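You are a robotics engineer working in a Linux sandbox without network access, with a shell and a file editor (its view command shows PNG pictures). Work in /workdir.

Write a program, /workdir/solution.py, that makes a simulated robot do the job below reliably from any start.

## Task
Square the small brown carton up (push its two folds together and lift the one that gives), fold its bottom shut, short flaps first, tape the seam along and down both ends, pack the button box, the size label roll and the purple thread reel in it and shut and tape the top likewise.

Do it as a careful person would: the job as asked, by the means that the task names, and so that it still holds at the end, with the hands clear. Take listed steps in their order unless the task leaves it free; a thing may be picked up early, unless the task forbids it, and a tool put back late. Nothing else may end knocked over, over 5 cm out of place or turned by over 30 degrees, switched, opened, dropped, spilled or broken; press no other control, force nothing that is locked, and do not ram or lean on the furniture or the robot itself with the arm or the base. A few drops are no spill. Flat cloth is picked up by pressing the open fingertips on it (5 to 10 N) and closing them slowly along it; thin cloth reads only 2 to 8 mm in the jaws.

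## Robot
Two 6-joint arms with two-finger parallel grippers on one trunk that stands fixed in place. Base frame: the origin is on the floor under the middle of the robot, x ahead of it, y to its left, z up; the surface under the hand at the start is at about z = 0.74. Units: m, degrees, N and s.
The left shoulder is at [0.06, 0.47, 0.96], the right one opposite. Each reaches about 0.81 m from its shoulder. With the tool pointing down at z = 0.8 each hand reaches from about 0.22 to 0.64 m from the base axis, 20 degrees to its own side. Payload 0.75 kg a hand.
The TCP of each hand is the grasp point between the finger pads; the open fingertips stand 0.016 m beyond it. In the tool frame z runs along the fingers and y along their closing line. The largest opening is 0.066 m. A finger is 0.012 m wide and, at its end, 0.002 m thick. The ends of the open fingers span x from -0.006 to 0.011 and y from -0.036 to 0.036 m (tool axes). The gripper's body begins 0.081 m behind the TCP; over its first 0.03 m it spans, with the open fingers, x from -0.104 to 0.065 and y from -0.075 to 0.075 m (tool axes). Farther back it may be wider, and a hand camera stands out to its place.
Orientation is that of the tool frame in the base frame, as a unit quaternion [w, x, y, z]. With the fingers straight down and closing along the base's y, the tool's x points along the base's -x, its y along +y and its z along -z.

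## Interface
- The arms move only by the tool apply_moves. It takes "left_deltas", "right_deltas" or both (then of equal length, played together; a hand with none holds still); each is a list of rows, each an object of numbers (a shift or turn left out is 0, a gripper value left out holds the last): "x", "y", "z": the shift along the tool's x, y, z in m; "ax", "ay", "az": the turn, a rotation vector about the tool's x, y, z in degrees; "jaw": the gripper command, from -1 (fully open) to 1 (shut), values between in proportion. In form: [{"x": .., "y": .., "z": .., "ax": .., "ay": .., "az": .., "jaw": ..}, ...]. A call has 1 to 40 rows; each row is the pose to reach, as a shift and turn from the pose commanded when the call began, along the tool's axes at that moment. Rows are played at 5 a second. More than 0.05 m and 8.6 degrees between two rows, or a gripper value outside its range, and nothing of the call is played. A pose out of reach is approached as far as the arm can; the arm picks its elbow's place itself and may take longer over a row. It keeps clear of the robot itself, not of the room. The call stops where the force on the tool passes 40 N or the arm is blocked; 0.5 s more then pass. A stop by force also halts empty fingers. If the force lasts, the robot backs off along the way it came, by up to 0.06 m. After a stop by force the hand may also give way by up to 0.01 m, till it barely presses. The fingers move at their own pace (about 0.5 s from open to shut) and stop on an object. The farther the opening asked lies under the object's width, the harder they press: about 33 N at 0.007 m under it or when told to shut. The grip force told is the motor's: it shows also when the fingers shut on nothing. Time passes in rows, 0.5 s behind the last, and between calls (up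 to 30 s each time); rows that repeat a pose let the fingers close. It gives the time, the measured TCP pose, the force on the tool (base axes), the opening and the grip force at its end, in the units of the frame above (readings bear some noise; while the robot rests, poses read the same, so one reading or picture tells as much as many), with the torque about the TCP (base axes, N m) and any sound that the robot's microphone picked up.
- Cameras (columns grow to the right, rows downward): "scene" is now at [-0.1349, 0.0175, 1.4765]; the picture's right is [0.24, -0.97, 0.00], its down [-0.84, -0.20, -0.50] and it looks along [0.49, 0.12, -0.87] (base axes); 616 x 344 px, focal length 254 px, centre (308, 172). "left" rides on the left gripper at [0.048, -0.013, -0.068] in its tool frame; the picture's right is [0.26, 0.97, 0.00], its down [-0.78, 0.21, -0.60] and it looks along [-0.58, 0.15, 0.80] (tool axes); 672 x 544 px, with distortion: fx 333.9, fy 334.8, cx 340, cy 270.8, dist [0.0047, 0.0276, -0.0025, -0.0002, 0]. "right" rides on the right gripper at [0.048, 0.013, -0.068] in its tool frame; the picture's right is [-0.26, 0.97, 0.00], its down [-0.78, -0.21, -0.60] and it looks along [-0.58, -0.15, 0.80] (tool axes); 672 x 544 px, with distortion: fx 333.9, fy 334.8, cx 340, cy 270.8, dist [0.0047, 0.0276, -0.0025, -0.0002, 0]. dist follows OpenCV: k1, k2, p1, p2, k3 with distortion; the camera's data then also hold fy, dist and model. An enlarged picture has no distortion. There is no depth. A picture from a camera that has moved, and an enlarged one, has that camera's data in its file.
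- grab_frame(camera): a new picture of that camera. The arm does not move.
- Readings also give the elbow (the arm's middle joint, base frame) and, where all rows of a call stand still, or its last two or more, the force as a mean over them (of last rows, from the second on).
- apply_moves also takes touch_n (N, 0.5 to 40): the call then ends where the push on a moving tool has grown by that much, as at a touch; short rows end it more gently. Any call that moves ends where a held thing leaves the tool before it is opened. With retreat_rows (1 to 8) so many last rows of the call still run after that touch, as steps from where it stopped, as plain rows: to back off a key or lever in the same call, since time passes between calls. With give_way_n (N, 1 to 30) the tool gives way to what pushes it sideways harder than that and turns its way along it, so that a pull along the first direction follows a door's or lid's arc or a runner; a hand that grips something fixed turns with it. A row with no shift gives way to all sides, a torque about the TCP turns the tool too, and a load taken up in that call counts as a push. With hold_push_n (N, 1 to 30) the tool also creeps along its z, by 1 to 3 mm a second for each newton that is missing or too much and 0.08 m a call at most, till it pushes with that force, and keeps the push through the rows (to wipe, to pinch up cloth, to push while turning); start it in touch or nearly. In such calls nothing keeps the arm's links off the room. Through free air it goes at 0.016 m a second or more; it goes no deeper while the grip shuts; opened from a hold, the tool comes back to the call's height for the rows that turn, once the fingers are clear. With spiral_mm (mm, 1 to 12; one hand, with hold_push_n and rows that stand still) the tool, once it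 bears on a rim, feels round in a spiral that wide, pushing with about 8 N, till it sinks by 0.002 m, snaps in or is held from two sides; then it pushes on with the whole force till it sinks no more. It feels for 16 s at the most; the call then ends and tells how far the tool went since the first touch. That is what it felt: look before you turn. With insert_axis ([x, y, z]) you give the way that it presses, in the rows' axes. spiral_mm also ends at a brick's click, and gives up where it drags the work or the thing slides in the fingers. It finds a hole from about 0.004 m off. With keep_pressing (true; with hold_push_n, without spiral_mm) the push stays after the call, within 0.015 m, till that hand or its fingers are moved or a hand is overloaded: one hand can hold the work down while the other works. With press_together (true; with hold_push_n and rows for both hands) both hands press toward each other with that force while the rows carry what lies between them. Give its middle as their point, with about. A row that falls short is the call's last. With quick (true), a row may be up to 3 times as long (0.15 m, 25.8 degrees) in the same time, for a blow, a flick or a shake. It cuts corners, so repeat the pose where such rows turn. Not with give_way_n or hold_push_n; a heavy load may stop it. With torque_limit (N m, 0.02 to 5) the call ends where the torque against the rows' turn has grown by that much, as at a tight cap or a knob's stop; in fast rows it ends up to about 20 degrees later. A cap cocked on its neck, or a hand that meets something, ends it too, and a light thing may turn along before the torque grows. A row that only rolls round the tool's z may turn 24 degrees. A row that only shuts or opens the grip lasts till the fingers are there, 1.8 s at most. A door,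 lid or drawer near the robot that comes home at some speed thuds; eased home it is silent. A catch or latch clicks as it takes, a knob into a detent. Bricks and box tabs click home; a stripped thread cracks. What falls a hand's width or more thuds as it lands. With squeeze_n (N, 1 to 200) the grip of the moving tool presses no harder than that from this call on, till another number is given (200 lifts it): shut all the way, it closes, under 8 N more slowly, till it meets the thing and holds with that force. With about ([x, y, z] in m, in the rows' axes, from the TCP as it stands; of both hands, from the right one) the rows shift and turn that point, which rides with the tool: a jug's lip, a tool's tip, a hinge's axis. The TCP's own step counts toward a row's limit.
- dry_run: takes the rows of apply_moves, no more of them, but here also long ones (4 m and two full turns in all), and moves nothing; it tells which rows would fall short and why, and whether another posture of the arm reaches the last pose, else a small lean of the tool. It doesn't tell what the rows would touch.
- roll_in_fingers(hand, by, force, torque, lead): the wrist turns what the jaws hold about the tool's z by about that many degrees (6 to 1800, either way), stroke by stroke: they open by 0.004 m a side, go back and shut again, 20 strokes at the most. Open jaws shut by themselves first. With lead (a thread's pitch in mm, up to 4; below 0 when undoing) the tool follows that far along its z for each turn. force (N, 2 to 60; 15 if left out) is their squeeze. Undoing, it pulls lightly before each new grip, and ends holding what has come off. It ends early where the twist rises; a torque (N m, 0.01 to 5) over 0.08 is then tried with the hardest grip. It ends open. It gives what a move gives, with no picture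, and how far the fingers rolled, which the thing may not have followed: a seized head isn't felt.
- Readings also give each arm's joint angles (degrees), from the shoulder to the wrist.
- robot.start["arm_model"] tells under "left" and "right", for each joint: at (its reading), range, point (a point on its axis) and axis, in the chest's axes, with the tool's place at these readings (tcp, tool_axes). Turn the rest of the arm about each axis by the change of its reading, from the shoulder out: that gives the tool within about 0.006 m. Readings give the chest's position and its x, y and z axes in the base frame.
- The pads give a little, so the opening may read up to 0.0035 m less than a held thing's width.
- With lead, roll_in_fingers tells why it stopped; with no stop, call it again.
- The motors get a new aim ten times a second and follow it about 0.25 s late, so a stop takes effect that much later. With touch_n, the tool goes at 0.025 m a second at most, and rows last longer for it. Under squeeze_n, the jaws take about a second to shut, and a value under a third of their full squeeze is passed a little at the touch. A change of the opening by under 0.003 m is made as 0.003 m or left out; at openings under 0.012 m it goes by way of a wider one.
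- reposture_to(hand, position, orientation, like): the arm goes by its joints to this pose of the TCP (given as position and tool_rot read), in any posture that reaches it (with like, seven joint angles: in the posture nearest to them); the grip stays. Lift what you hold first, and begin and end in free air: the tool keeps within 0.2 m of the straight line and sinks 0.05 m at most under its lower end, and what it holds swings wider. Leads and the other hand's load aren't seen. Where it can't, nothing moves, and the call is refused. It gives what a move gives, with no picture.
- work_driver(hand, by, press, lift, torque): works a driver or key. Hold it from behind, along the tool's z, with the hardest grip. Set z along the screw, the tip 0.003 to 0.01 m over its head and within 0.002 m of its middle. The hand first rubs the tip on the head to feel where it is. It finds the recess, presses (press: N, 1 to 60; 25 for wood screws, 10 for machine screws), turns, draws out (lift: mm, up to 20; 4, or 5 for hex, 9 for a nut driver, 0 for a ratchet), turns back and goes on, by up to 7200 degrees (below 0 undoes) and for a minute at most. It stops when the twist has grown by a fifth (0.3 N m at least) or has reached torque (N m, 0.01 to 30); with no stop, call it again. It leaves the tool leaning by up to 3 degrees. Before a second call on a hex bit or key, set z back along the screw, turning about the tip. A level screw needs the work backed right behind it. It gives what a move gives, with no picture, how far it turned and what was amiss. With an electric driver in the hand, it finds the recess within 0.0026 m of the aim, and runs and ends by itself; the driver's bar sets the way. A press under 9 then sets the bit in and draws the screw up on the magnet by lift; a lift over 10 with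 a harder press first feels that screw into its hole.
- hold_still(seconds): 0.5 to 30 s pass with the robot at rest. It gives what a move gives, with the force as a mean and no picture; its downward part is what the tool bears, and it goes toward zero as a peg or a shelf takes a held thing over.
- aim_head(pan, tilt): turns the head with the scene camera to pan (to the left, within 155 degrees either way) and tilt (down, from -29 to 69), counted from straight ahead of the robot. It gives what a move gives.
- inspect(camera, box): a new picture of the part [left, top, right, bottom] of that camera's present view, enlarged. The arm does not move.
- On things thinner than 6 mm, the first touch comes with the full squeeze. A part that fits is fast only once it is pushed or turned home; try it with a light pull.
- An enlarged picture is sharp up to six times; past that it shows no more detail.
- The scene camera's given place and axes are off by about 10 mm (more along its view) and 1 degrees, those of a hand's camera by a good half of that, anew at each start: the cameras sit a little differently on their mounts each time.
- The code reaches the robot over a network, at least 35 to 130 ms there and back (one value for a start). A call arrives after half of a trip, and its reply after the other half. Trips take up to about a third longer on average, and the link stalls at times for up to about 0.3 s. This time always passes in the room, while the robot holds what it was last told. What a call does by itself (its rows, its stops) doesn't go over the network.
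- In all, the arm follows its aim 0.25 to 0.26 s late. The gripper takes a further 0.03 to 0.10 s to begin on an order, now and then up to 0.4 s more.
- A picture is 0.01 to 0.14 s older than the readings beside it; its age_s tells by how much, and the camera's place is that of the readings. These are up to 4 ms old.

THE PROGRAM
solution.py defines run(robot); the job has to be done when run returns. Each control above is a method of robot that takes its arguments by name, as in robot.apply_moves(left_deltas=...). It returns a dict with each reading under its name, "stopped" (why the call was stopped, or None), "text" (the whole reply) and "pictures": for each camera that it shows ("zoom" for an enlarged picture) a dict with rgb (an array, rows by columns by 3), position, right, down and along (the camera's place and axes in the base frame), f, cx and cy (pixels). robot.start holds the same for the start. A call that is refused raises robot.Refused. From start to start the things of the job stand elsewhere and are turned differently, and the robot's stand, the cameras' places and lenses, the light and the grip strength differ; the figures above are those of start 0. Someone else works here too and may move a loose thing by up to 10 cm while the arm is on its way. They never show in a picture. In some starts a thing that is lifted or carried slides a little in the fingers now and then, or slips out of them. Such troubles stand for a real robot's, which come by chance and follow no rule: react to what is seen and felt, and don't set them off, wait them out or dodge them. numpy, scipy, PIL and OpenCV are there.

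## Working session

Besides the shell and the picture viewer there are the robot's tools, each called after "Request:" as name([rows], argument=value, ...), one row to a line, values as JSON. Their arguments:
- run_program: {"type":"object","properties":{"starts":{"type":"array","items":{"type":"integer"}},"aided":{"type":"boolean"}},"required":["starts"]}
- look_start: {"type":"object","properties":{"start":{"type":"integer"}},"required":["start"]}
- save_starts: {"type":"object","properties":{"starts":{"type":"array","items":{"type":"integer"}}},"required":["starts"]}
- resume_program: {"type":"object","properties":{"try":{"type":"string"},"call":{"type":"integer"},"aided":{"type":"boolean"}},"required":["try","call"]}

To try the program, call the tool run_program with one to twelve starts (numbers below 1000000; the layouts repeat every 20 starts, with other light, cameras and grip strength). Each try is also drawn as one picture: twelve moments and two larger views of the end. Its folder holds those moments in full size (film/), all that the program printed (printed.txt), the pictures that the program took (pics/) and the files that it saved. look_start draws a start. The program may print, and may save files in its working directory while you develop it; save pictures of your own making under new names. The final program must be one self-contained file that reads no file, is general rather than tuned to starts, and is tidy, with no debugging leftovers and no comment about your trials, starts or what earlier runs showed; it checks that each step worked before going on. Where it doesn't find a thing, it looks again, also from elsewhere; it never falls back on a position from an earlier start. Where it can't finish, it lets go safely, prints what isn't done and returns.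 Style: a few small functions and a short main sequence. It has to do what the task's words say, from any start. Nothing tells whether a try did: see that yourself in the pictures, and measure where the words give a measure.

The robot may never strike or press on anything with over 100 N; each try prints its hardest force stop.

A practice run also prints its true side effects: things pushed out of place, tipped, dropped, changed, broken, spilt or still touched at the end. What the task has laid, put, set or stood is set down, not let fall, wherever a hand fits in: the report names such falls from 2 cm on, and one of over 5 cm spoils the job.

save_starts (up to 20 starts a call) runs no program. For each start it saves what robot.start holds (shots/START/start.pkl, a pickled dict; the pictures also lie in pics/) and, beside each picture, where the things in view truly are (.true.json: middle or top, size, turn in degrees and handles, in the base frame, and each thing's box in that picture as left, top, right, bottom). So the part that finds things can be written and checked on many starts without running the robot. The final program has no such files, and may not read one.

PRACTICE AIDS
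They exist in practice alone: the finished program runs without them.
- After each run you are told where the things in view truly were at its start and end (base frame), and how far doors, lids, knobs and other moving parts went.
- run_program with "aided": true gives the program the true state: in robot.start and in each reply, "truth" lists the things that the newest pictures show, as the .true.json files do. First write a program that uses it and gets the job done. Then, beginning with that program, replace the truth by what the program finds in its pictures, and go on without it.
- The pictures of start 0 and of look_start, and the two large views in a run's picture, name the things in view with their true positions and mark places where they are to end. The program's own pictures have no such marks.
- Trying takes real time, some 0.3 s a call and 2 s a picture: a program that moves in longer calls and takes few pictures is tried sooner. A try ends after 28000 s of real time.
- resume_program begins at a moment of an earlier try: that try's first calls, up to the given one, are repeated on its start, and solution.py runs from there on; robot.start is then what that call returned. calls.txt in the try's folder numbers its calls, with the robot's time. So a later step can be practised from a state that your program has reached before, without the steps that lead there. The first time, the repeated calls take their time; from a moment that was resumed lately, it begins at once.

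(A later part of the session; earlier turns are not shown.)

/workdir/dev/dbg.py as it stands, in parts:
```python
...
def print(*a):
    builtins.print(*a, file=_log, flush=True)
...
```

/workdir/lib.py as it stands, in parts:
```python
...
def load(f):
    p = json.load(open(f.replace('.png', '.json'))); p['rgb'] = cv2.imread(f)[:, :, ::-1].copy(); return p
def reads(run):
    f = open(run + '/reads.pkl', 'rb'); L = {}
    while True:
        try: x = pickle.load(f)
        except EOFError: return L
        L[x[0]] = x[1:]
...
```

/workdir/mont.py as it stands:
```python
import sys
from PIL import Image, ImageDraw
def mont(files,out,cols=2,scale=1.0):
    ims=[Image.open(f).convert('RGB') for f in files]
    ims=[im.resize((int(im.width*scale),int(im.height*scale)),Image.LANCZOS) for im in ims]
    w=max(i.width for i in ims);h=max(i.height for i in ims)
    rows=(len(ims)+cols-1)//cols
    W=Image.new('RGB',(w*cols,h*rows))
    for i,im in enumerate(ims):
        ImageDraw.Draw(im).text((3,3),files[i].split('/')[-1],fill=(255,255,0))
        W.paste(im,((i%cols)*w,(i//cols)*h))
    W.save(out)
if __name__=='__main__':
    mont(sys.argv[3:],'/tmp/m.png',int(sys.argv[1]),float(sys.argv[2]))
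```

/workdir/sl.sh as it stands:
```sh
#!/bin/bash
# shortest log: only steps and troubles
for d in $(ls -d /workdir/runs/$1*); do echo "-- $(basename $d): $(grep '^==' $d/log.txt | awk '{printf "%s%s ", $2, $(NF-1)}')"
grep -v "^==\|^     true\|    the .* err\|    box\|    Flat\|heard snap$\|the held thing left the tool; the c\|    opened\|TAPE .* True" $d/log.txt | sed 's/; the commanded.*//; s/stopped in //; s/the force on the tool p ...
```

Request:
run_program(starts=[206,54,58,111,202,93], aided=true)

```text
start 206: the program ran to its end; ended at 1509 s after 605 calls; force stops 0; side effects: none; picture: runs/108_start206/film.png
truly, at the start (base frame, m): small brown carton middle [0.477, -0.115, 0.742], turned -90.0 degrees; button box middle [0.369, 0.05, 0.756], turned -152.0 degrees; small brown carton inside top [0.435, -0.115, 0.808], turned -90.0 degrees; size label roll middle [0.498, 0.131, 0.755], turned 73.0 degrees; purple thread reel middle [0.507, 0.04, 0.769], turned -40.0 degrees; small brown carton back bottom flap middle [0.396, -0.245, 0.75], turned to 0.0 degrees (shut 90.0, open 0.0); small brown carton front bottom flap middle [0.396, -0.115, 0.742], turned to 0.0 degrees (shut 90.0, open 0.0); small brown carton left bottom flap middle [0.4, -0.085, 0.748], turned to 0.0 degrees (shut 90.0, open 0.0); small brown carton back wall middle [0.477, -0.245, 0.75], turned to 178.0 degrees (shut 90.0, open 0.0); small brown carton left wall middle [0.477, -0.085, 0.748], turned to 2.0 degrees (shut 90.0, open 0.0); small brown carton back top flap middle [0.558, -0.245, 0.75], turned to 0.0 degrees (shut 90.0, open 0.0); small brown carton front top flap middle [0.558, -0.115, 0.742], turned to 0.0 degrees (shut 90.0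, open 0.0); small brown carton left top flap middle [0.554, -0.085, 0.748], turned to 0.0 degrees (shut 90.0, open 0.0); green thumb knob middle [0.449, 0.21, 0.757], turned -90.0 degrees; tension spring middle [0.449, 0.26, 0.757], turned -90.0 degrees; blue thumb knob middle [0.501, 0.21, 0.757], turned -90.0 degrees
truly, at the end (base frame, m): small brown carton middle [0.439, -0.076, 0.79], turned -31.0 degrees; button box middle [0.38, -0.097, 0.763], turned -122.0 degrees; small brown carton inside top [0.405, -0.134, 0.748], turned -31.0 degrees; size label roll middle [0.459, -0.12, 0.762], turned 24.0 degrees; purple thread reel middle [0.396, -0.166, 0.772], turned 158.0 degrees; tension spring middle [0.449, 0.26, 0.757], turned -90.0 degrees; eyelet bar middle [0.462, 0.44, 0.75], turned -88.0 degrees; green thumb knob middle [0.449, 0.21, 0.757], turned -90.0 degrees; tension spring middle [0.501, 0.26, 0.757], turned -90.0 degrees; blue thumb knob middle [0.501, 0.21, 0.757], turned -90.0 degrees; red tape gun middle [0.528, -0.459, 0.769], turned 10.0 degrees; spring peg board middle [0.527, 0.235, 0.747], turned -90.0 degrees; tension spring middle [0.553, 0.26, 0.757], turned -90.0 degrees; yellow t-shirt middle [0.536, -0.707, 0.763], its own corners (two of the hem, then the upper outer ends) [[0.447, -0.727, 0.742], [0.517, -0.786, 0.755], [0.591, -0.795, 0.751], [0.501, -0.606, 0.741]], the middle of its top edge [0.643, -0.74, 0.754], 24% lying open
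truly, parts that move: small brown carton back bottom flap turns from 90 (shut) to 0 (open) degrees: 0 at the start, -3 to 90.4 on the way, 90 at the end; small brown carton front bottom flap turns from 90 (shut) to 0 (open) degrees: 0 at the start, -1.1 to 90.4 on the way, 90 at the end; small brown carton left bottom flap turns from 90 (shut) to 0 (open) degrees: 0 at the start, -1 to 144.6 on the way, 89.7 at the end; small brown carton back wall turns from 90 (shut) to 0 (open) degrees: 178 at the start, 47 to 178 on the way, 91.3 at the end; small brown carton left wall turns from 90 (shut) to 0 (open) degrees: 2 at the start, 2 to 133 on the way, 88.7 at the end; small brown carton back top flap turns from 90 (shut) to 0 (open) degrees: 0 at the start, -2.8 to 90.4 on the way, 89.7 at the end; small brown carton front top flap turns from 90 (shut) to 0 (open) degrees: 0 at the start, -1.4 to 90.4 on the way, 90.4 at the end; small brown carton left top flap turns from 90 (shut) to 0 (open) degrees: 0 at the start, -0.2 to 145.4 on the way, 90.4 at the end

start 54: the program ran to its end; ended at 1441 s after 557 calls; force stops 0; side effects: none; picture: runs/108_start54/film.png
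truly, at the start (base frame, m): small brown carton middle [0.404, -0.177, 0.742], turned -103.0 degrees; button box middle [0.343, 0.044, 0.756], turned -17.0 degrees; small brown carton inside top [0.363, -0.167, 0.808], turned -103.0 degrees; size label roll middle [0.458, 0.054, 0.755], turned -153.0 degrees; purple thread reel middle [0.453, -0.02, 0.769], turned -180.0 degrees; green thumb knob middle [0.399, 0.16, 0.757], turned -90.0 degrees; small brown carton back top flap middle [0.454, -0.322, 0.75], turned to 0.0 degrees (shut 90.0, open 0.0); blue thumb knob middle [0.451, 0.16, 0.757], turned -90.0 degrees; tension spring middle [0.399, 0.21, 0.757], turned -90.0 degrees; small brown carton back wall middle [0.375, -0.304, 0.75], turned to 178.0 degrees (shut 90.0, open 0.0); tension spring middle [0.451, 0.21, 0.757], turned -90.0 degrees; yellow thumb knob middle [0.503, 0.16, 0.757], turned -90.0 degrees; spring peg board middle [0.477, 0.185, 0.747], turned -90.0 degrees; small brown carton back bottom flap middle [0.295, -0.285, 0.75], turned to 0.0 degrees (shut 90.0, open 0.0); red tape gun middle [0.516, -0.545, 0.769], turned -7.0 degrees; tension spring middle [0.503, 0.21, 0.757], turned -90.0 degrees
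truly, at the end (base frame, m): small brown carton middle [0.418, -0.109, 0.79], turned -39.0 degrees; button box middle [0.358, -0.12, 0.763], turned 51.0 degrees; small brown carton inside top [0.376, -0.161, 0.748], turned -39.0 degrees; size label roll middle [0.423, -0.163, 0.762], turned 164.0 degrees; purple thread reel middle [0.362, -0.196, 0.772], turned -41.0 degrees; eyelet bar middle [0.412, 0.39, 0.75], turned -88.0 degrees; tension spring middle [0.399, 0.21, 0.757], turned -90.0 degrees; tension spring middle [0.451, 0.21, 0.757], turned -90.0 degrees; green thumb knob middle [0.399, 0.16, 0.757], turned -90.0 degrees; red tape gun middle [0.514, -0.55, 0.769], turned -9.0 degrees; blue thumb knob middle [0.451, 0.16, 0.757], turned -90.0 degrees; tension spring middle [0.503, 0.21, 0.757], turned -90.0 degrees; spring peg board middle [0.477, 0.185, 0.747], turned -90.0 degrees; small brown carton back top flap middle [0.36, -0.191, 0.838], turned to 90.1 degrees (shut 90.0, open 0.0); small brown carton back wall middle [0.339, -0.217, 0.79], turned to 92.9 degrees (shut 90.0, open 0.0); yellow t-shirt middle [0.486, -0.757, 0.763], its own corners (two of the hem, then the upper outer ends) [[0.397, -0.777, 0.742], [0.467, -0.836, 0.755], [0.541, -0.845, 0.751], [0.451, -0.656, 0.741]], the middle of its top edge [0.593, -0.79, 0.754], 24% lying open
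truly, parts that move: small brown carton back top flap turns from 90 (shut) to 0 (open) degrees: 0 at the start, -2 to 90.4 on the way, 90.1 at the end; small brown carton back wall turns from 90 (shut) to 0 (open) degrees: 178 at the start, 47.4 to 178 on the way, 92.9 at the end; small brown carton back bottom flap turns from 90 (shut) to 0 (open) degrees: 0 at the start, -1.6 to 90.4 on the way, 90 at the end; small brown carton right bottom flap turns from 90 (shut) to 0 (open) degrees: -0 at the start, -0 to 147.8 on the way, 89.7 at the end; small brown carton front bottom flap turns from 90 (shut) to 0 (open) degrees: 0 at the start, -1.4 to 90.4 on the way, 90 at the end; small brown carton left bottom flap turns from 90 (shut) to 0 (open) degrees: 0 at the start, -1.7 to 146.3 on the way, 89.7 at the end; small brown carton left wall turns from 90 (shut) to 0 (open) degrees: 2 at the start, 2 to 132.6 on the way, 87.1 at the end; small brown carton left top flap turns from 90 (shut) to 0 (open) degrees: 0 at the start, -0.3 to 145.1 on the way, 90 at the end

start 58: the program ran to its end; ended at 1512 s after 609 calls; force stops 0; side effects: none; picture: runs/108_start58/film.png
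truly, at the start (base frame, m): small brown carton middle [0.418, -0.084, 0.742], turned -91.0 degrees; button box middle [0.326, 0.103, 0.756], turned -91.0 degrees; small brown carton inside top [0.375, -0.083, 0.808], turned -91.0 degrees; size label roll middle [0.444, 0.068, 0.755], turned -90.0 degrees; purple thread reel middle [0.444, 0.143, 0.769], turned 35.0 degrees; green thumb knob middle [0.399, 0.26, 0.757], turned -90.0 degrees; small brown carton back bottom flap middle [0.334, -0.213, 0.75], turned to 0.0 degrees (shut 90.0, open 0.0); small brown carton left bottom flap middle [0.341, -0.053, 0.748], turned to 0.0 degrees (shut 90.0, open 0.0); small brown carton front bottom flap middle [0.336, -0.083, 0.742], turned to 0.0 degrees (shut 90.0, open 0.0); blue thumb knob middle [0.451, 0.26, 0.757], turned -90.0 degrees; small brown carton left wall middle [0.418, -0.054, 0.748], turned to 2.0 degrees (shut 90.0, open 0.0); small brown carton back wall middle [0.416, -0.214, 0.75], turned to 178.0 degrees (shut 90.0, open 0.0); tension spring middle [0.399, 0.31, 0.757], turned -90.0 degrees; yellow thumb knob middle [0.503, 0.26, 0.757], turned -90.0 degrees; small brown carton left top flap middle [0.495, -0.055, 0.748], turned to 0.0 degrees (shut 90.0, open 0.0); spring peg board middle [0.477, 0.285, 0.747], turned -90.0 degrees
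truly, at the end (base frame, m): small brown carton middle [0.443, -0.07, 0.79], turned -33.0 degrees; button box middle [0.376, -0.09, 0.763], turned -126.0 degrees; small brown carton inside top [0.406, -0.126, 0.748], turned -33.0 degrees; size label roll middle [0.457, -0.116, 0.762], turned -81.0 degrees; purple thread reel middle [0.394, -0.156, 0.772], turned -148.0 degrees; tension spring middle [0.399, 0.31, 0.757], turned -90.0 degrees; green thumb knob middle [0.399, 0.26, 0.757], turned -90.0 degrees; eyelet bar middle [0.412, 0.49, 0.75], turned -88.0 degrees; blue thumb knob middle [0.451, 0.26, 0.757], turned -90.0 degrees; red tape gun middle [0.459, -0.431, 0.769], turned 14.0 degrees; yellow t-shirt middle [0.486, -0.657, 0.763], its own corners (two of the hem, then the upper outer ends) [[0.397, -0.677, 0.742], [0.467, -0.736, 0.755], [0.541, -0.745, 0.751], [0.451, -0.556, 0.741]], the middle of its top edge [0.593, -0.69, 0.754], 24% lying open; spring peg board middle [0.477, 0.285, 0.747], turned -90.0 degrees; yellow thumb knob middle [0.503, 0.26, 0.757], turned -90.0 degrees; tension spring middle [0.555, 0.31, 0.757], turned -90.0 degrees; red thumb knob middle [0.555, 0.26, 0.757], turned -90.0 degrees
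truly, parts that move: small brown carton back bottom flap turns from 90 (shut) to 0 (open) degrees: 0 at the start, -3.5 to 90.4 on the way, 90 at the end; small brown carton left bottom flap turns from 90 (shut) to 0 (open) degrees: 0 at the start, -1.4 to 143.2 on the way, 89.6 at the end; small brown carton front bottom flap turns from 90 (shut) to 0 (open) degrees: 0 at the start, -1.2 to 90.4 on the way, 90 at the end; small brown carton left wall turns from 90 (shut) to 0 (open) degrees: 2 at the start, 2 to 132.4 on the way, 89.4 at the end; small brown carton back wall turns from 90 (shut) to 0 (open) degrees: 178 at the start, 47.6 to 178 on the way, 90.6 at the end; small brown carton left top flap turns from 90 (shut) to 0 (open) degrees: 0 at the start, -0.9 to 141.4 on the way, 90 at the end; small brown carton back top flap turns from 90 (shut) to 0 (open) degrees: 0 at the start, -1.3 to 90.4 on the way, 89.9 at the end; small brown carton right bottom flap turns from 90 (shut) to 0 (open) degrees: -0 at the start, -0 to 144.7 on the way, 89.6 at the end

start 111: the program ran to its end; ended at 1529 s after 626 calls; force stops 0; side effects: none; picture: runs/108_start111/film.png
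truly, at the start (base frame, m): small brown carton middle [0.477, -0.015, 0.742], turned -90.0 degrees; button box middle [0.45, 0.182, 0.756], turned -127.0 degrees; small brown carton inside top [0.435, -0.015, 0.808], turned -90.0 degrees; size label roll middle [0.542, 0.146, 0.755], turned 175.0 degrees; purple thread reel middle [0.683, 0.195, 0.769], turned 120.0 degrees; small brown carton back bottom flap middle [0.396, -0.145, 0.75], turned to 0.0 degrees (shut 90.0, open 0.0); small brown carton back wall middle [0.477, -0.145, 0.75], turned to 178.0 degrees (shut 90.0, open 0.0); small brown carton front bottom flap middle [0.396, -0.015, 0.742], turned to 0.0 degrees (shut 90.0, open 0.0); small brown carton back top flap middle [0.558, -0.145, 0.75], turned to 0.0 degrees (shut 90.0, open 0.0); small brown carton left bottom flap middle [0.4, 0.015, 0.748], turned to 0.0 degrees (shut 90.0, open 0.0); small brown carton left wall middle [0.477, 0.015, 0.748], turned to 2.0 degrees (shut 90.0, open 0.0); small brown carton front top flap middle [0.558, -0.015, 0.742], turned to 0.0 degrees (shut 90.0, open 0.0); red tape gun middle [0.526, -0.356, 0.769], turned 10.0 degrees; small brown carton left top flap middle [0.554, 0.015, 0.748], turned to 0.0 degrees (shut 90.0, open 0.0); green thumb knob middle [0.449, 0.31, 0.757], turned -90.0 degrees; tension spring middle [0.449, 0.36, 0.757], turned -90.0 degrees
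truly, at the end (base frame, m): small brown carton middle [0.474, -0.083, 0.79], turned -41.0 degrees; button box middle [0.416, -0.091, 0.763], turned -130.0 degrees; small brown carton inside top [0.431, -0.134, 0.748], turned -41.0 degrees; size label roll middle [0.486, -0.135, 0.762], turned 168.0 degrees; purple thread reel middle [0.415, -0.175, 0.774], turned 156.0 degrees; tension spring middle [0.449, 0.36, 0.757], turned -90.0 degrees; green thumb knob middle [0.449, 0.31, 0.757], turned -90.0 degrees; tension spring middle [0.501, 0.36, 0.757], turned -90.0 degrees; blue thumb knob middle [0.501, 0.31, 0.757], turned -90.0 degrees; yellow t-shirt middle [0.536, -0.607, 0.763], its own corners (two of the hem, then the upper outer ends) [[0.447, -0.627, 0.742], [0.517, -0.686, 0.755], [0.591, -0.695, 0.751], [0.501, -0.506, 0.741]], the middle of its top edge [0.643, -0.64, 0.754], 24% lying open; eyelet bar middle [0.462, 0.54, 0.75], turned -88.0 degrees; spring peg board middle [0.527, 0.335, 0.747], turned -90.0 degrees; tension spring middle [0.553, 0.36, 0.757], turned -90.0 degrees; yellow thumb knob middle [0.553, 0.31, 0.757], turned -90.0 degrees
truly, parts that move: small brown carton back bottom flap turns from 90 (shut) to 0 (open) degrees: 0 at the start, -3.3 to 90.4 on the way, 90 at the end; small brown carton back wall turns from 90 (shut) to 0 (open) degrees: 178 at the start, 47.5 to 178 on the way, 92.8 at the end; small brown carton front bottom flap turns from 90 (shut) to 0 (open) degrees: 0 at the start, -1.1 to 90.4 on the way, 90 at the end; small brown carton back top flap turns from 90 (shut) to 0 (open) degrees: 0 at the start, -0.7 to 90.4 on the way, 89.7 at the end; small brown carton left bottom flap turns from 90 (shut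) to 0 (open) degrees: 0 at the start, -1.5 to 143.1 on the way, 89.6 at the end; small brown carton left wall turns from 90 (shut) to 0 (open) degrees: 2 at the start, 2 to 132.5 on the way, 87.2 at the end; small brown carton front top flap turns from 90 (shut) to 0 (open) degrees: 0 at the start, -1.4 to 90.4 on the way, 90.4 at the end; small brown carton left top flap turns from 90 (shut) to 0 (open) degrees: 0 at the start, -0.5 to 145 on the way, 90 at the end

start 202: the program ran to its end; ended at 965 s after 415 calls; force stops 0; side effects: none; picture: runs/108_start202/film.png
truly, at the start (base frame, m): small brown carton middle [0.354, -0.058, 0.742], turned -89.0 degrees; button box middle [0.325, 0.137, 0.756], turned -84.0 degrees; small brown carton inside top [0.312, -0.059, 0.808], turned -89.0 degrees; size label roll middle [0.445, 0.087, 0.755], turned -168.0 degrees; purple thread reel middle [0.485, 0.167, 0.769], turned -140.0 degrees; blue thumb knob middle [0.401, 0.31, 0.757], turned -90.0 degrees; green thumb knob middle [0.349, 0.31, 0.757], turned -90.0 degrees; yellow thumb knob middle [0.453, 0.31, 0.757], turned -90.0 degrees; red thumb knob middle [0.505, 0.31, 0.757], turned -90.0 degrees; small brown carton left top flap middle [0.43, -0.026, 0.748], turned to 0.0 degrees (shut 90.0, open 0.0); small brown carton left wall middle [0.353, -0.028, 0.748], turned to 2.0 degrees (shut 90.0, open 0.0); spring peg board middle [0.427, 0.335, 0.747], turned -90.0 degrees; tension spring middle [0.401, 0.36, 0.757], turned -90.0 degrees; tension spring middle [0.349, 0.36, 0.757], turned -90.0 degrees; tension spring middle [0.453, 0.36, 0.757], turned -90.0 degrees; small brown carton left bottom flap middle [0.276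, -0.029, 0.748], turned to 0.0 degrees (shut 90.0, open 0.0)
truly, at the end (base frame, m): small brown carton middle [0.385, -0.056, 0.79], turned -35.0 degrees; button box middle [0.226, 0.099, 0.756], turned 62.0 degrees; size label roll middle [0.453, 0.123, 0.755], turned -152.0 degrees; purple thread reel middle [0.485, 0.167, 0.769], turned -140.0 degrees; tension spring middle [0.349, 0.36, 0.757], turned -90.0 degrees; green thumb knob middle [0.349, 0.31, 0.757], turned -90.0 degrees; tension spring middle [0.401, 0.36, 0.757], turned -90.0 degrees; blue thumb knob middle [0.401, 0.31, 0.757], turned -90.0 degrees; yellow t-shirt middle [0.436, -0.607, 0.763], its own corners (two of the hem, then the upper outer ends) [[0.347, -0.627, 0.742], [0.417, -0.686, 0.755], [0.491, -0.695, 0.751], [0.401, -0.506, 0.741]], the middle of its top edge [0.543, -0.64, 0.754], 24% lying open; spring peg board middle [0.427, 0.335, 0.747], turned -90.0 degrees; tension spring middle [0.453, 0.36, 0.757], turned -90.0 degrees; yellow thumb knob middle [0.453, 0.31, 0.757], turned -90.0 degrees; eyelet bar middle [0.362, 0.54, 0.75], turned -88.0 degrees; tension spring middle [0.505, 0.36, 0.757], turned -90.0 degrees; red thumb knob middle [0.505, 0.31, 0.757], turned -90.0 degrees; small brown carton back top flap middle [0.313, -0.167, 0.873], turned to -0.3 degrees (shut 90.0, open 0.0)
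truly, parts that move: small brown carton left top flap turns from 90 (shut) to 0 (open) degrees: 0 at the start, -0.4 to 0 on the way, -0.3 at the end; small brown carton left wall turns from 90 (shut) to 0 (open) degrees: 2 at the start, 2 to 132.1 on the way, 87.5 at the end; small brown carton left bottom flap turns from 90 (shut) to 0 (open) degrees: 0 at the start, -1.3 to 140.6 on the way, 89.9 at the end; small brown carton back wall turns from 90 (shut) to 0 (open) degrees: 178 at the start, 47.9 to 178 on the way, 92.5 at the end; small brown carton back bottom flap turns from 90 (shut) to 0 (open) degrees: 0 at the start, -2.4 to 90.4 on the way, 89 at the end; small brown carton front bottom flap turns from 90 (shut) to 0 (open) degrees: 0 at the start, -1.5 to 90.4 on the way, 90.3 at the end; small brown carton back top flap turns from 90 (shut) to 0 (open) degrees: 0 at the start, -1.5 to 3.2 on the way, -0.3 at the end; small brown carton front top flap turns from 90 (shut) to 0 (open) degrees: 0 at the start, -1 to 5.5 on the way, -0 at the end

start 93: the program ran to its end; ended at 1804 s after 718 calls; force stops 0; side effects: none; picture: runs/108_start93/film.png
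truly, at the start (base frame, m): small brown carton middle [0.361, -0.241, 0.742], turned -73.0 degrees; button box middle [0.572, 0.003, 0.756], turned -18.0 degrees; small brown carton inside top [0.321, -0.253, 0.808], turned -73.0 degrees; size label roll middle [0.294, -0.04, 0.755], turned -21.0 degrees; purple thread reel middle [0.391, -0.043, 0.769], turned -178.0 degrees; green thumb knob middle [0.349, 0.11, 0.757], turned -90.0 degrees; blue thumb knob middle [0.401, 0.11, 0.757], turned -90.0 degrees; yellow thumb knob middle [0.453, 0.11, 0.757], turned -90.0 degrees; tension spring middle [0.349, 0.16, 0.757], turned -90.0 degrees; tension spring middle [0.401, 0.16, 0.757], turned -90.0 degrees; spring peg board middle [0.427, 0.135, 0.747], turned -90.0 degrees; tension spring middle [0.453, 0.16, 0.757], turned -90.0 degrees; red thumb knob middle [0.505, 0.11, 0.757], turned -90.0 degrees; small brown carton back bottom flap middle [0.322, -0.389, 0.75], turned to 0.0 degrees (shut 90.0, open 0.0); tension spring middle [0.505, 0.16, 0.757], turned -90.0 degrees; small brown carton back wall middle [0.4, -0.365, 0.75], turned to 178.0 degrees (shut 90.0, open 0.0)
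truly, at the end (base frame, m): small brown carton middle [0.408, -0.127, 0.79], turned -33.0 degrees; button box middle [0.35, -0.142, 0.763], turned -123.0 degrees; small brown carton inside top [0.372, -0.184, 0.748], turned -33.0 degrees; size label roll middle [0.422, -0.176, 0.762], turned 165.0 degrees; purple thread reel middle [0.364, -0.22, 0.772], turned -179.0 degrees; eyelet bar middle [0.362, 0.34, 0.75], turned -88.0 degrees; red tape gun middle [0.413, -0.568, 0.769], turned 11.0 degrees; tension spring middle [0.349, 0.16, 0.757], turned -90.0 degrees; tension spring middle [0.401, 0.16, 0.757], turned -90.0 degrees; disc peg board middle [0.427, 0.545, 0.753], turned -90.0 degrees; green thumb knob middle [0.349, 0.11, 0.757], turned -90.0 degrees; small brown carton back top flap middle [0.359, -0.215, 0.838], turned to 89.9 degrees (shut 90.0, open 0.0); small brown carton back wall middle [0.341, -0.243, 0.79], turned to 92.9 degrees (shut 90.0, open 0.0); tension spring middle [0.453, 0.16, 0.757], turned -90.0 degrees; blue thumb knob middle [0.401, 0.11, 0.757], turned -90.0 degrees; spring peg board middle [0.427, 0.135, 0.747], turned -90.0 degrees
truly, parts that move: small brown carton back bottom flap turns from 90 (shut) to 0 (open) degrees: 0 at the start, -0.9 to 90.4 on the way, 90 at the end; small brown carton back wall turns from 90 (shut) to 0 (open) degrees: 178 at the start, 46.6 to 178 on the way, 92.9 at the end; small brown carton front bottom flap turns from 90 (shut) to 0 (open) degrees: 0 at the start, -1.5 to 90.4 on the way, 90 at the end; small brown carton left bottom flap turns from 90 (shut) to 0 (open) degrees: 0 at the start, -0.7 to 144.3 on the way, 89.7 at the end; small brown carton back top flap turns from 90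 (shut) to 0 (open) degrees: 0 at the start, -3.2 to 90.4 on the way, 89.9 at the end; small brown carton left wall turns from 90 (shut) to 0 (open) degrees: 2 at the start, 2 to 133.4 on the way, 87.1 at the end; small brown carton front top flap turns from 90 (shut) to 0 (open) degrees: 0 at the start, -2.4 to 90.4 on the way, 90.4 at the end; small brown carton left top flap turns from 90 (shut) to 0 (open) degrees: 0 at the start, -0.4 to 142.4 on the way, 90 at the end
```

```bash
cd /workdir; ./sl.sh 108; python3 t/passes.py 108; python3 t/lateral.py 108 | head -6
```

```text
-- 108_start111: 0#0 1#8 2#39 3#47 4#48 5#100 6#119 7#182 8#208 9#287 10#288 11#302 12#471 13#515 14#542 15#619 16#620 end#625 
    cal 9 6 (-2 7 17) [-0.2  0.4 -0.9] L [ 0.8 -0.2  0.3 -2.4 -0.3  0. ] R [-1.4 -0.3  0.5  2.4  0.9  0. ]
    GRIP True 12 -8
    GRIP True -5 -9
    GRIP True 10 -6
  #571 heard snap, rip
  #596 heard snap, rip
    GRIP True 3 -7
-- 108_start202: 0#0 1#8 2#39 3#47 4#48 5#117 6#135 7#193 8#231 9#309 10#310 11#324 
    cal 9 6 (-18 -2 8) [ 1.3 -0.1  1.1] L [-1.6  0.1  0.5  1.2  2.   0. ] R [-1.1 -0.3  1.   3.  -1.5  0. ]
    drag
  #70 SHORT left hand : row 6 (row 6: the arm would meet the robot's body; short by 0.012 m and 0.0 degrees)
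  #81 SHORT left hand : row 1 (row 1: the arm would meet the robot's body; short by 0.004 m and 0.0 degrees)
  #84 SHORT left hand : row 2 (row 2: the arm would meet the robot's body; short by 0.007 m and 0.0 degrees)
    GRIP True 6 -14
    GRIP True -6 -13
  #382 DROPPED something slipped out of the fingers
  #399 DROPPED the fingers shut on nothing
FAILED Failed('the button box was not found') locate:868 < g:1792 < pack:1672 < run_steps:1784
-- 108_start206: 0#0 1#8 2#39 3#47 4#48 5#100 6#119 7#174 8#213 9#288 10#289 11#305 12#444 13#493 14#519 15#598 16#599 end#604 
    cal 7 9 (7 2 1) [0.2 1.1 0.1] L [-0.2 -0.1  0.  -1.   0.9  0. ] R [ 0.4 -0.6  1.1 -1.4 -1.8  0. ]
    GRIP True 13 -6
    GRIP True -3 -10
    GRIP True 12 -3
  #551 heard snap, rip
  #575 heard snap, rip
    GRIP True -5 -6
-- 108_start54: 0#0 1#7 2#38 3#46 4#47 5#116 6#134 7#189 8#215 9#292 10#293 11#307 12#396 13#446 14#473 15#550 16#551 end#556 
    cal 6 8 (-14 -2 12) [ 0.7  0.3 -0.4] L [-1.4 -0.3  0.4  1.9  0.8  0. ] R [ 0.5 -0.4  0.5 -1.6 -0.8  0. ]
    drag
    GRIP True 5 -6
    GRIP True -4 -11
    GRIP True 6 -3
  #503 heard snap, rip
  #526 heard snap, rip
    GRIP True -6 -9
-- 108_start58: 0#0 1#8 2#39 3#47 4#48 5#122 6#142 7#202 8#229 9#305 10#306 11#320 12#436 13#484 14#525 15#602 16#603 end#608 
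    cal 9 9 (4 7 -10) [0.2 0.5 0.6] L [-1.2 -0.1  0.4  2.  -0.3  0. ] R [-1.  -0.3  0.8  1.2 -0.7  0. ]
    drag
    GRIP True 6 -3
    GRIP True 2 -5
    GRIP True 8 -6
  #554 heard rip, snap, rip
  #555 heard snap, rip
  #580 heard snap, rip
    GRIP True -1 -7
-- 108_start93: 0#0 1#7 2#38 3#47 4#99 5#164 6#184 7#235 8#273 9#411 10#412 11#426 12#545 13#601 14#640 15#711 16#712 end#717 
    cal 8 9 (-1 1 1) [0.2 0.7 1.3] L [-0.6 -0.3  0.6 -0.7  0.   0. ] R [-0.1 -0.2  0.7  0.9 -2.9  0. ]
    drag
    GRIP True 15 -2
  #320 heard snap, rip
    TAPE ran False
    GRIP True 15 2
    GRIP True 13 -10
    GRIP True 6 -9
    GRIP True 14 -12
  #669 heard snap, rip
  #691 heard snap, rip
    GRIP True 6 -9
108_111 0 far[- - - r r -] y-2 z-14 top[r rr - rr] y -1/5 1/4 -2/2 -1/-1 grip 12 -8 ok
108_111 1 far[r - - sr r r] y1 z-13 top[r rrr r rr] y 2/5 0/1 1/1 5/4 grip 10 -6 ok
108_202 0 far[- - r r r -] y0 z-10 top[r rrr r rr] y 5/-5 8/-6 6/-11 8/-13 grip 6 -14 ok
108_206 0 far[- - - r r r] y3 z-19 top[r rrr r rr] y 5/7 4/4 2/2 12/5 grip 13 -6 ok
108_206 1 far[r - r sr rr -] y-4 z-18 top[r rrr r rr] y 2/-1 -2/-5 -1/-5 8/-4 grip 12 -3 ok
108_54 0 far[- - - r r r] y0 z-12 top[r rr - rr] y 0/6 5/9 0/3 1/0 grip 5 -6 ok
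108_54 1 far[r - sr r r -] y1 z-13 top[r rrr r rr] y -1/3 2/2 4/2 5/0 grip 6 -3 ok
108_58 0 far[r - - r r r] y-1 z-7 top[r rr - rr] y -4/1 -3/1 -5/-5 -1/-3 grip 6 -3 ok
108_58 1 far[rsr sr - r r r] y0 z-11 top[r rr - rr] y -5/-2 1/1 3/-1 3/-1 grip 8 -6 ok
108_93 0 far[- - - r r r] y0 z-20 top[r rrr - sr] y 10/1 0/-8 -4/-13 8/-9 grip 15 -2 FAIL
108_93 1 far[- - - r r r] y-8 z-19 top[r rrr r rr] y 3/-6 6/-3 -1/-10 8/-5 grip 13 -10 ok
108_93 2 far[r - r sr r rr] y4 z-20 top[r rrr - rr] y 13/-1 8/-4 10/-4 18/1 grip 14 -12 ok
wall0 wall1 edge top0 top1 top2 top3 near0 near1
-30 -13 1 mean [  1.   0.  -4.  -5.  -6. -11. -13. -10.  -7.] sd [0. 0. 0. 0. 0. 0. 0. 0. 0.] est [ 6.  7.  4.  5.  8.  6.  8. 15. 16.]
-12 -8 2 mean [ 0.5  1.  -0.5  2.   0.  -1.   0.  -2.5 -0.5] sd [1.5 3.  1.5 3.  4.  3.  1.  3.5 2.5] est [ 2.   3.   0.5  6.   4.5  4.   8.5 12.  18.5]
-7 -5 4 mean [-0.2  1.   0.8  4.   3.8  1.2  2.   3.5  3.8] sd [0.8 1.2 2.9 3.5 3.3 1.5 2.5 2.2 1.1] est [-1.8 -1.  -3.   0.5  2.5  1.5  5.2 11.5 13.2]
-4 10 4 mean [-2.2 -1.  -0.5  1.  -2.5 -5.2 -4.  -1.7  0. ] sd [1.6 1.9 1.5 1.4 4.2 5.3 3.2 4.1 7.8] est [-2.8 -2.2 -4.2  1.8 -0.8 -1.5  5.   9.7 14.3]
all min [ -5.  -4.  -4.  -5.  -8. -13. -13. -10.  -9.] max [ 2.  4.  4.  7.  9.  3.  5.  6. 10.]
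```

```bash
cd /workdir && cat src/f_goods.py
```

```text
# ---------------------------------------------------------------- handling the goods

CARRY_HEIGHT = 0.975


def grasp(thing, yaw, pitch):
    """The hand's pose on a thing's top; a long thing is taken nearer to its far end."""
    length, width, height = thing.size
    return thing.point(up=height - 0.016) + 0.4 * (length - width) * heading(yaw), aim(yaw, pitch)


def grasp_yaws(thing):
    return thing.yaw + np.arange(0, 360, 20 if thing.round else 180)


def ease(rig, arm, thing, yaw, pitch):
    """The least room, in mm or degrees, that a grasp leaves to the arm's limits and to the things around."""
    p, R = grasp(thing, yaw, pitch)
    hand, others = p + HAND_HULL @ R.T, [other for other in rig.goods if other.name != thing.name]
    if isinstance(rig.carton, Box):
        others.append(Thing('', [((LENGTH + 0.01, WIDTH + 0.01, HEIGHT + FLAP), [])], None, rig.carton.middle, rig.carton.yaw))
    leaflet = (rig.back + 0.55 * (hand[:, 2] - TABLE) - hand[:, 0])[hand[:, 2] > 0.83].min()
    return min(arm.margin([(p, R)]) + 3, 1000 * min(leaflet, arm.deck_room(p, R), *(other.gap(hand) for other in others)))


def packing_grasp(rig, thing, yaws):
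    """The right hand's best grasp that is steep enough to stand the thing in the carton: (ease, yaw, pitch)."""
    return max((min(12, ease(rig, rig.right, thing, yaw, pitch)) - abs(pitch - 80) / 4, yaw, pitch)
               for yaw in yaws for pitch in (88, 80, 72, 64))


def pick_up(rig, arm, thing, yaw, pitch):
    p, R = grasp(thing, yaw, pitch)
    rig.travel({arm: (at_height(p, CARRY_HEIGHT), R, OPEN)})
    arm.move(p + 0.06 * Z, R)
    rig.settle(arm)
    if has_moved(rig, thing) or not arm.move(p, step=0.008):
        raise Dropped(f'{thing.name} is not where it was')
    arm.take(thing.size[1] - 0.008)
    arm.move(p + 0.05 * Z, step=0.015)


def set_down(rig, arm, thing, above, pose):
    """Lowers the held thing from a point above its place, a little to one side where it catches on something, and lets go."""
    p, R = pose
    arm.move(above, R)
    rig.settle(arm)
    for aside in [0 * X] + [0.01 * heading(yaw_of(R[:, 1]) + turn) for turn in (0, 180, 90, 270)]:
        arm.move(at_height(p + aside, min(arm.p[2] + 0.02, p[2] + 0.06)), R, step=0.008)
        arm.lower(p + aside)
        if arm.where()[2] < p[2] + 0.014:
            break
    arm.grip(thing.size[1] + 0.01)
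    arm.follow([(p + 0.06 * Z, R), (above,)], step=0.01)


def free_places(rig, thing, keep_clear):
    """The thing at each place of bare table that is clear of the other goods and of some points."""
    view = rig.look(np.array([0.42, 0.06, TABLE]), 0.38)
    bare = view.table | (view.outline(placed([1.1 * solid for solid, _, _ in thing.parts], *thing.middle[:2], thing.yaw)) > 0)
    foot = np.vstack([cylinder(0.6 * thing.size[0], (0,)), cylinder(0.02, (0,), -0.035)])
    places = [replace(thing, middle=middle, yaw=60) for middle in cuboid(np.arange(0.29, 0.6, 0.015), np.arange(-0.05, 0.22, 0.015), (TABLE,))]
    return [place for place in places if place.gap(keep_clear) > 0.012 and bare[view.outline([place.middle + foot]) > 0].mean() > 0.97
            and all(other.gap(place.middle) > 0.6 * thing.size[0] + 0.008 for other in rig.goods if other is not thing)]


def ways_aside(rig, thing, keep_clear):
    """The ways to move a thing to a free place, each with its merit: it is easy, and the right hand can take it from there."""
    places = [(packing_grasp(rig, place, [place.yaw])[0], place) for place in free_places(rig, thing, keep_clear)]
    for arm, pitch in product((rig.left, rig.right), (80, 70, 60, 50)):
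        first, yaw = max((ease(rig, arm, thing, yaw, pitch), yaw) for yaw in grasp_yaws(thing))
        for later, place in sorted(places, key=lambda pair: -pair[0])[:8]:
            second, last_yaw = max((ease(rig, arm, place, yaw, pitch), yaw) for yaw in grasp_yaws(place))
            yield min(first, second, later + 3, 10) + later / 4 + pitch / 10, arm, thing, yaw, pitch, place, last_yaw


def set_aside(rig, things, keep_clear):
    """Moves the handiest of some things to a free place, if there is one."""
    ways = [way for thing in things for way in ways_aside(rig, thing, keep_clear)]
    if ways:
        _, arm, thing, yaw, pitch, place, last_yaw = max(ways, key=lambda way: way[0])
        p, R = grasp(place, last_yaw, pitch)
        height = CARRY_HEIGHT if arm is rig.right and isinstance(rig.carton, Box) else p[2] + 0.085
        with rig.attempt():
            pick_up(rig, arm, thing, yaw, pitch)
            arm.move(at_height(arm.p, height), step=0.02)
            rig.travel({arm: (at_height(p, height), R)})
            set_down(rig, arm, thing, p + 0.08 * Z, (p - 0.002 * Z, R))
            thing.middle, thing.yaw = place.middle, place.yaw
        locate(rig, thing)


def make_room(rig):
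    """Moves the goods off the places that the carton and the left hand are going to need."""
    flat, spot = flat_place(rig, see_flat(rig)), work_spot(rig)
    p, R = pin(flat, 0.007)
    needed = np.vstack([p + HAND_HULL @ R.T, *(cylinder(radius, (TABLE,), *spot[:2]) for radius in (0.05, 0.09, 0.122)),
                        *(flat.point(along, across) for along, across in product((0.025, 0.055), np.linspace(-EDGE, EDGE, 13)))])
    for _ in range(5):
        set_aside(rig, [thing for thing in rig.goods if thing.gap(needed) < 0.004], needed)
    rig.spot = work_spot(rig)


def packing_poses(box, thing, yaw, pitch):
    """The hand's poses that stand the held thing in its slot, leaning so that the hand fits between the flaps."""
    (along, across), (p, R) = thing.slot, grasp(thing, yaw, pitch)
    length, width, height = thing.size
    body = cylinder(width / 2, (0, height)) if thing.round else cuboid((-length / 2, length / 2), (-width / 2, width / 2), (0, height))
    body = (placed([body], *thing.middle[:2], thing.yaw)[0] - p) @ R
    for slack in (0, 8, -8):
        R = rot(box.axes[1], -np.degrees(6.2 * along)) @ aim(box.yaw + np.copysign(90, across) + slack, 79)
        yield at_height(box.point(along, across) - R @ body.mean(0), TABLE + 2 * BOARD + 0.001 - (body @ R[2]).min()), R


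def put_in(rig, thing, yaw, pitch):
    """Stands the held thing on the carton's floor; once it is over the opening, it can only end up inside."""
    def best_pose(box):
        return max(packing_poses(box, thing, yaw, pitch), key=lambda pose: min(5, arm.margin([pose])))

    arm = rig.right
    arm.move(at_height(arm.p, CARRY_HEIGHT), step=0.02)
    rig.travel({arm: (at_height(rig.carton.middle, CARRY_HEIGHT), best_pose(rig.carton)[1])})
    rig.goods.remove(thing)
    box = see_box(rig)
    p, R = best_pose(box)
    above = p + (HEIGHT + FLAP + 0.015) * Z - np.copysign(0.014, thing.slot[1]) * box.axes[1]
    set_down(rig, arm, thing, above, (p, R))


def pack(rig):
    """Puts the goods in with the right hand, the handiest first; what it cannot get at is first brought nearer."""
    crowding = 0.175 - min(thing.middle[1] - rig.spot[1] for thing in rig.goods)
    set_in_place(rig, to_the_right=min(crowding, 0.1) if crowding > 0.02 else 0)
    least_ease = 2
    for _ in range(12):
        see_box(rig)
        for thing in rig.goods:
            locate(rig, thing)
        (room, yaw, pitch), thing = max(((packing_grasp(rig, t, grasp_yaws(t)), t) for t in rig.goods), key=lambda pair: pair[0])
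        if room < least_ease:
            set_aside(rig, rig.goods, cylinder(0.1, (TABLE,), *rig.carton.middle[:2]))
            least_ease -= 3
            continue
        with rig.attempt():
            pick_up(rig, rig.right, thing, yaw, pitch)
            put_in(rig, thing, yaw, pitch)
            least_ease = 2
        if not rig.goods:
            return
    raise Failed(' and '.join(thing.name for thing in rig.goods) + ' could not be put in')
```

```bash
cd /workdir && sed -n '/^== 11/,$p' runs/108_start202/log.txt | cut -c1-150; . ./fn.sh; cat fn.sh; sed -n '/^#36[0-9] /,$p' runs/108_start202/trace.txt | cut -c1-130 | head -60; ls runs/108_start202/pics | tail -12
```

```text
== 11 pack #324 t=804
    box #325 (348 -110) yaw -133.6 angle 93.5 flaps [0. 0.] err (-6 4) 0.4 true angle 87.5
    box #337 (345 -108) yaw -214.3 angle 91.2 flaps [0. 0.] err (-3 4) 0.7 true angle 87.5
    box #338 (346 -108) yaw -34.2 angle 92.5 flaps [0. 0.] err (-3 4) 0.8 true angle 87.5
    the button box (321 143) 99 err (-4 2)
    the thread reel (478 170) 281 err (-7 3)
    the label roll (449 127) 350 err (-4 4)
    the button box (286 70) 238 err (-3 2)
    box #367 (346 -108) yaw -34.2 angle 92.5 flaps [0. 0.] err (-3 4) 0.8 true angle 87.5
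    the button box (286 70) 238 err (-3 2)
    the thread reel (478 170) 293 err (-7 3)
    the label roll (449 127) 341 err (-4 4)
  #382 STOP stopped in row 7 (right hand): the held thing left the tool; the commanded pose is now the measured one
  #382 DROPPED something slipped out of the fingers
    box #388 (346 -108) yaw -34.0 angle 92.5 flaps [0. 0.] err (-3 4) 1.0 true angle 87.5
    the button box (272 71) 242 err (-3 2)
    the thread reel (478 170) 293 err (-7 3)
    the label roll (448 128) 353 err (-5 5)
  #399 DROPPED the fingers shut on nothing
    box #404 (346 -108) yaw -34.2 angle 92.5 flaps [0. 0.] err (-3 4) 0.8 true angle 87.5
FAILED Failed('the button box was not found') locate:868 < g:1792 < pack:1672 < run_steps:1784
     true (385 -56 790) yaw -35.0 tilt 89 z [0.742, 0.838];babof=89.0 baw=92.5 fbof=90.3 lbof=89.9 lw=87.5 rbof=89.9 rw=87.5
f () 
{ 
    awk -v a=$2 -v b=$3 '{n=substr($1,2)+0} n>=a && n<=b' runs/$1/trace.txt | sed 's/<open_and_[0-9]*//; s/ w0//; s/z(7[0-9 ]*)//; s/STOP.*/STOP/; s/ t[0-9]* / /' | cut -c1-${4:-140}
}
#360 t871 lower246<set_down1584 |L (296 79 758) e(0 -1 4) F(1 -1 5) w48
#361 t872 grip255<set_down1587 |L (294 79 756) e(-1 -1 2) F(1 -2 2) w58
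#362 t875 set_down1588<set_aside1622 |L (295 78 836) e(-1 -1 0) F(1 1 -5) w58
#363 t876 park355<withdraw370 |L (295 76 975) e(-1 -3 -1) F(1 1 -4) w58
#364 t882 travel350<park356 |L (295 316 1065) e(-2 0 -2) F(5 -5 4) w58
#365 t884 travel350<park356 |L (267 359 1059) e(-3 -1 -1) F(4 -4 5) w58
#366 t884 look396<look_clos856
#367 t884 look396<see_box897
#368 t884 look396<look_clos856
#369 t884 look396<look_clos856
#370 t884 look396<look_clos856
#371 t892 travel350<pick_up1568 |R (406 -81 1014) e(0 -1 -9) F(-12 -14 -7) w66
#372 t895 travel350<pick_up1568 |R (278 52 954) e(-2 -1 -10) F(-7 -17 -4) w66
#373 t896 pick_up1569<pack1679 |R (290 75 805) e(-2 -4 -11) F(-7 -20 0) w66
#374 t897 settle338<pick_up1570 |R (291 79 814) e(0 0 -2) F(-7 -20 1) w66
#375 t898 settle338<pick_up1570 |R (291 79 814) e(-1 0 -2) F(-9 -20 0) w66
#376 t899 settle338<pick_up1570 |R (291 79 814) e(-1 0 -2) F(-7 -16 0) w66
#377 t900 settle338<pick_up1570 |R (291 80 818) e(0 1 2) F(-9 -19 -1) w66
#378 t900 look396<has_moved873
#379 t902 pick_up1571<pack1679 |R (292 80 759) e(0 1 3) F(1 4 3) w66
#380 t906 grip255<take260 |R (291 77 755) e(0 -2 -1) F(-8 -18 2) w47
#381 t907 pick_up1574<pack1679 |R (292 77 801) e(0 -2 -5) F(-1 0 -5) w47
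#382 t909 put_in1655<pack1680 |R (287 67 903) e(-4 -12 -72) F(-6 -13 -1) w0 STOP stopped in row 7 (right hand): the held thing lef
#383 t912 grip255<withdraw368 |R (288 68 904) e(1 1 1) F(-3 -7 -1) w66
#384 t913 park355<withdraw370 |R (279 45 981) e(-9 -22 -9) F(7 18 4) w66
#385 t920 travel350<park356 |R (415 -415 1089) e(-1 -1 -3) F(10 1 5) w66
#386 t922 travel350<park356 |R (269 -539 1055) e(-1 1 -5) F(5 -2 5) w66
#387 t923 park360<withdraw370
#388 t923 look396<see_box897
#389 t923 look396<look_clos856
#390 t923 look396<look_clos856
#391 t923 look396<look_clos856
#392 t930 travel350<pick_up1568 |R (401 -85 1019) e(-2 -2 -8) F(-10 -12 -5) w66
#393 t933 travel350<pick_up1568 |R (267 55 956) e(-1 -3 -10) F(-7 -18 -4) w66
#394 t935 pick_up1569<pack1679 |R (276 76 806) e(-1 -4 -10) F(-1 -4 2) w66
#395 t936 settle338<pick_up1570 |R (277 78 813) e(0 -3 -3) F(-7 -21 0) w66
#396 t936 settle338<pick_up1570 |R (277 81 816) e(1 0 0) F(-8 -21 0) w66
#397 t936 look396<has_moved873
#398 t939 pick_up1571<pack1679 |R (278 83 769) e(2 2 13) F(1 3 13) w66
#399 t944 grip255<take260 |R (286 83 768) e(9 2 12) F(2 1 12) w0
#400 t947 grip255<withdraw368 |R (287 82 768) e(10 2 12) F(7 10 14) w66
#401 t949 park355<withdraw370 |R (274 75 890) e(-3 -6 -6) F(2 6 -2) w66
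#402 t955 travel350<park356 |R (460 -338 1058) e(0 1 -6) F(12 3 6) w66
#403 t958 travel350<park356 |R (268 -539 1060) e(-2 1 0) F(5 -2 5) w66
#404 t958 look396<see_box897
#405 t958 look396<look_clos856
#406 t960 turn_head381<overview387
#407 t960 turn_head382<overview387
#408 t960 look396<overview388
#409 t962 turn_head381<overview387
#410 t962 turn_head382<overview387
#411 t962 look396<overview388
#412 t963 turn_head381<overview387
#413 t963 turn_head382<overview387
#414 t963 look396<overview388
#415 t965 wait307
456_scene.json
456_scene.png
457_zoom.json
457_zoom.png
459_scene.json
459_scene.png
460_zoom.json
460_zoom.png
462_scene.json
462_scene.png
463_zoom.json
463_zoom.png
```

```bash
cd /workdir && ls runs/108_start202/pics/*zoom.png | tail -14 | xargs -n1 basename | tr '\n' ' '; python3 - <<'EOF'
import pickle
f=open('/workdir/runs/108_start202/reads.pkl','rb')
last=None
while 1:
    try: n,r,T,name,*_=pickle.load(f)
    except EOFError: break
    if n>360:
        t=T.get('button box')
        s=str({k:v for k,v in t.items() if k not in('name','box')})
        if s!=last: print(n,s)
        last=s
EOF
```

```text
415_zoom.png 416_zoom.png 417_zoom.png 426_zoom.png 436_zoom.png 437_zoom.png 438_zoom.png 439_zoom.png 445_zoom.png 453_zoom.png 454_zoom.png 457_zoom.png 460_zoom.png 463_zoom.png 361 {'centre': [0.289, 0.068, 0.756], 'size': [0.075, 0.048, 0.032], 'yaw': 58.0, 'tilt': 0, 'foot_top_z': [0.74, 0.772]}
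380 {'centre': [0.283, 0.073, 0.756], 'size': [0.075, 0.048, 0.032], 'yaw': 58.0, 'tilt': 0, 'foot_top_z': [0.74, 0.773]}
381 {'centre': [0.283, 0.072, 0.803], 'size': [0.075, 0.048, 0.032], 'yaw': 58.0, 'tilt': 1, 'foot_top_z': [0.786, 0.819]}
382 {'centre': [0.275, 0.069, 0.756], 'size': [0.075, 0.048, 0.032], 'yaw': 61.0, 'tilt': 0, 'foot_top_z': [0.74, 0.772]}
398 {'centre': [0.276, 0.07, 0.756], 'size': [0.075, 0.048, 0.032], 'yaw': 61.0, 'tilt': 0, 'foot_top_z': [0.74, 0.772]}
399 {'centre': [0.255, 0.086, 0.756], 'size': [0.075, 0.048, 0.032], 'yaw': 63.0, 'tilt': 0, 'foot_top_z': [0.74, 0.772]}
400 {'centre': [0.229, 0.102, 0.756], 'size': [0.075, 0.048, 0.032], 'yaw': 63.0, 'tilt': 0, 'foot_top_z': [0.74, 0.772]}
401 {'centre': [0.226, 0.099, 0.756], 'size': [0.075, 0.048, 0.032], 'yaw': 62.0, 'tilt': 0, 'foot_top_z': [0.74, 0.772]}
```

```bash
cd /workdir && d=runs/108_start202/pics; python3 mont.py 2 0.6 $d/426_zoom.png $d/445_zoom.png $d/454_zoom.png $d/457_zoom.png
```

```text
(no output)
```

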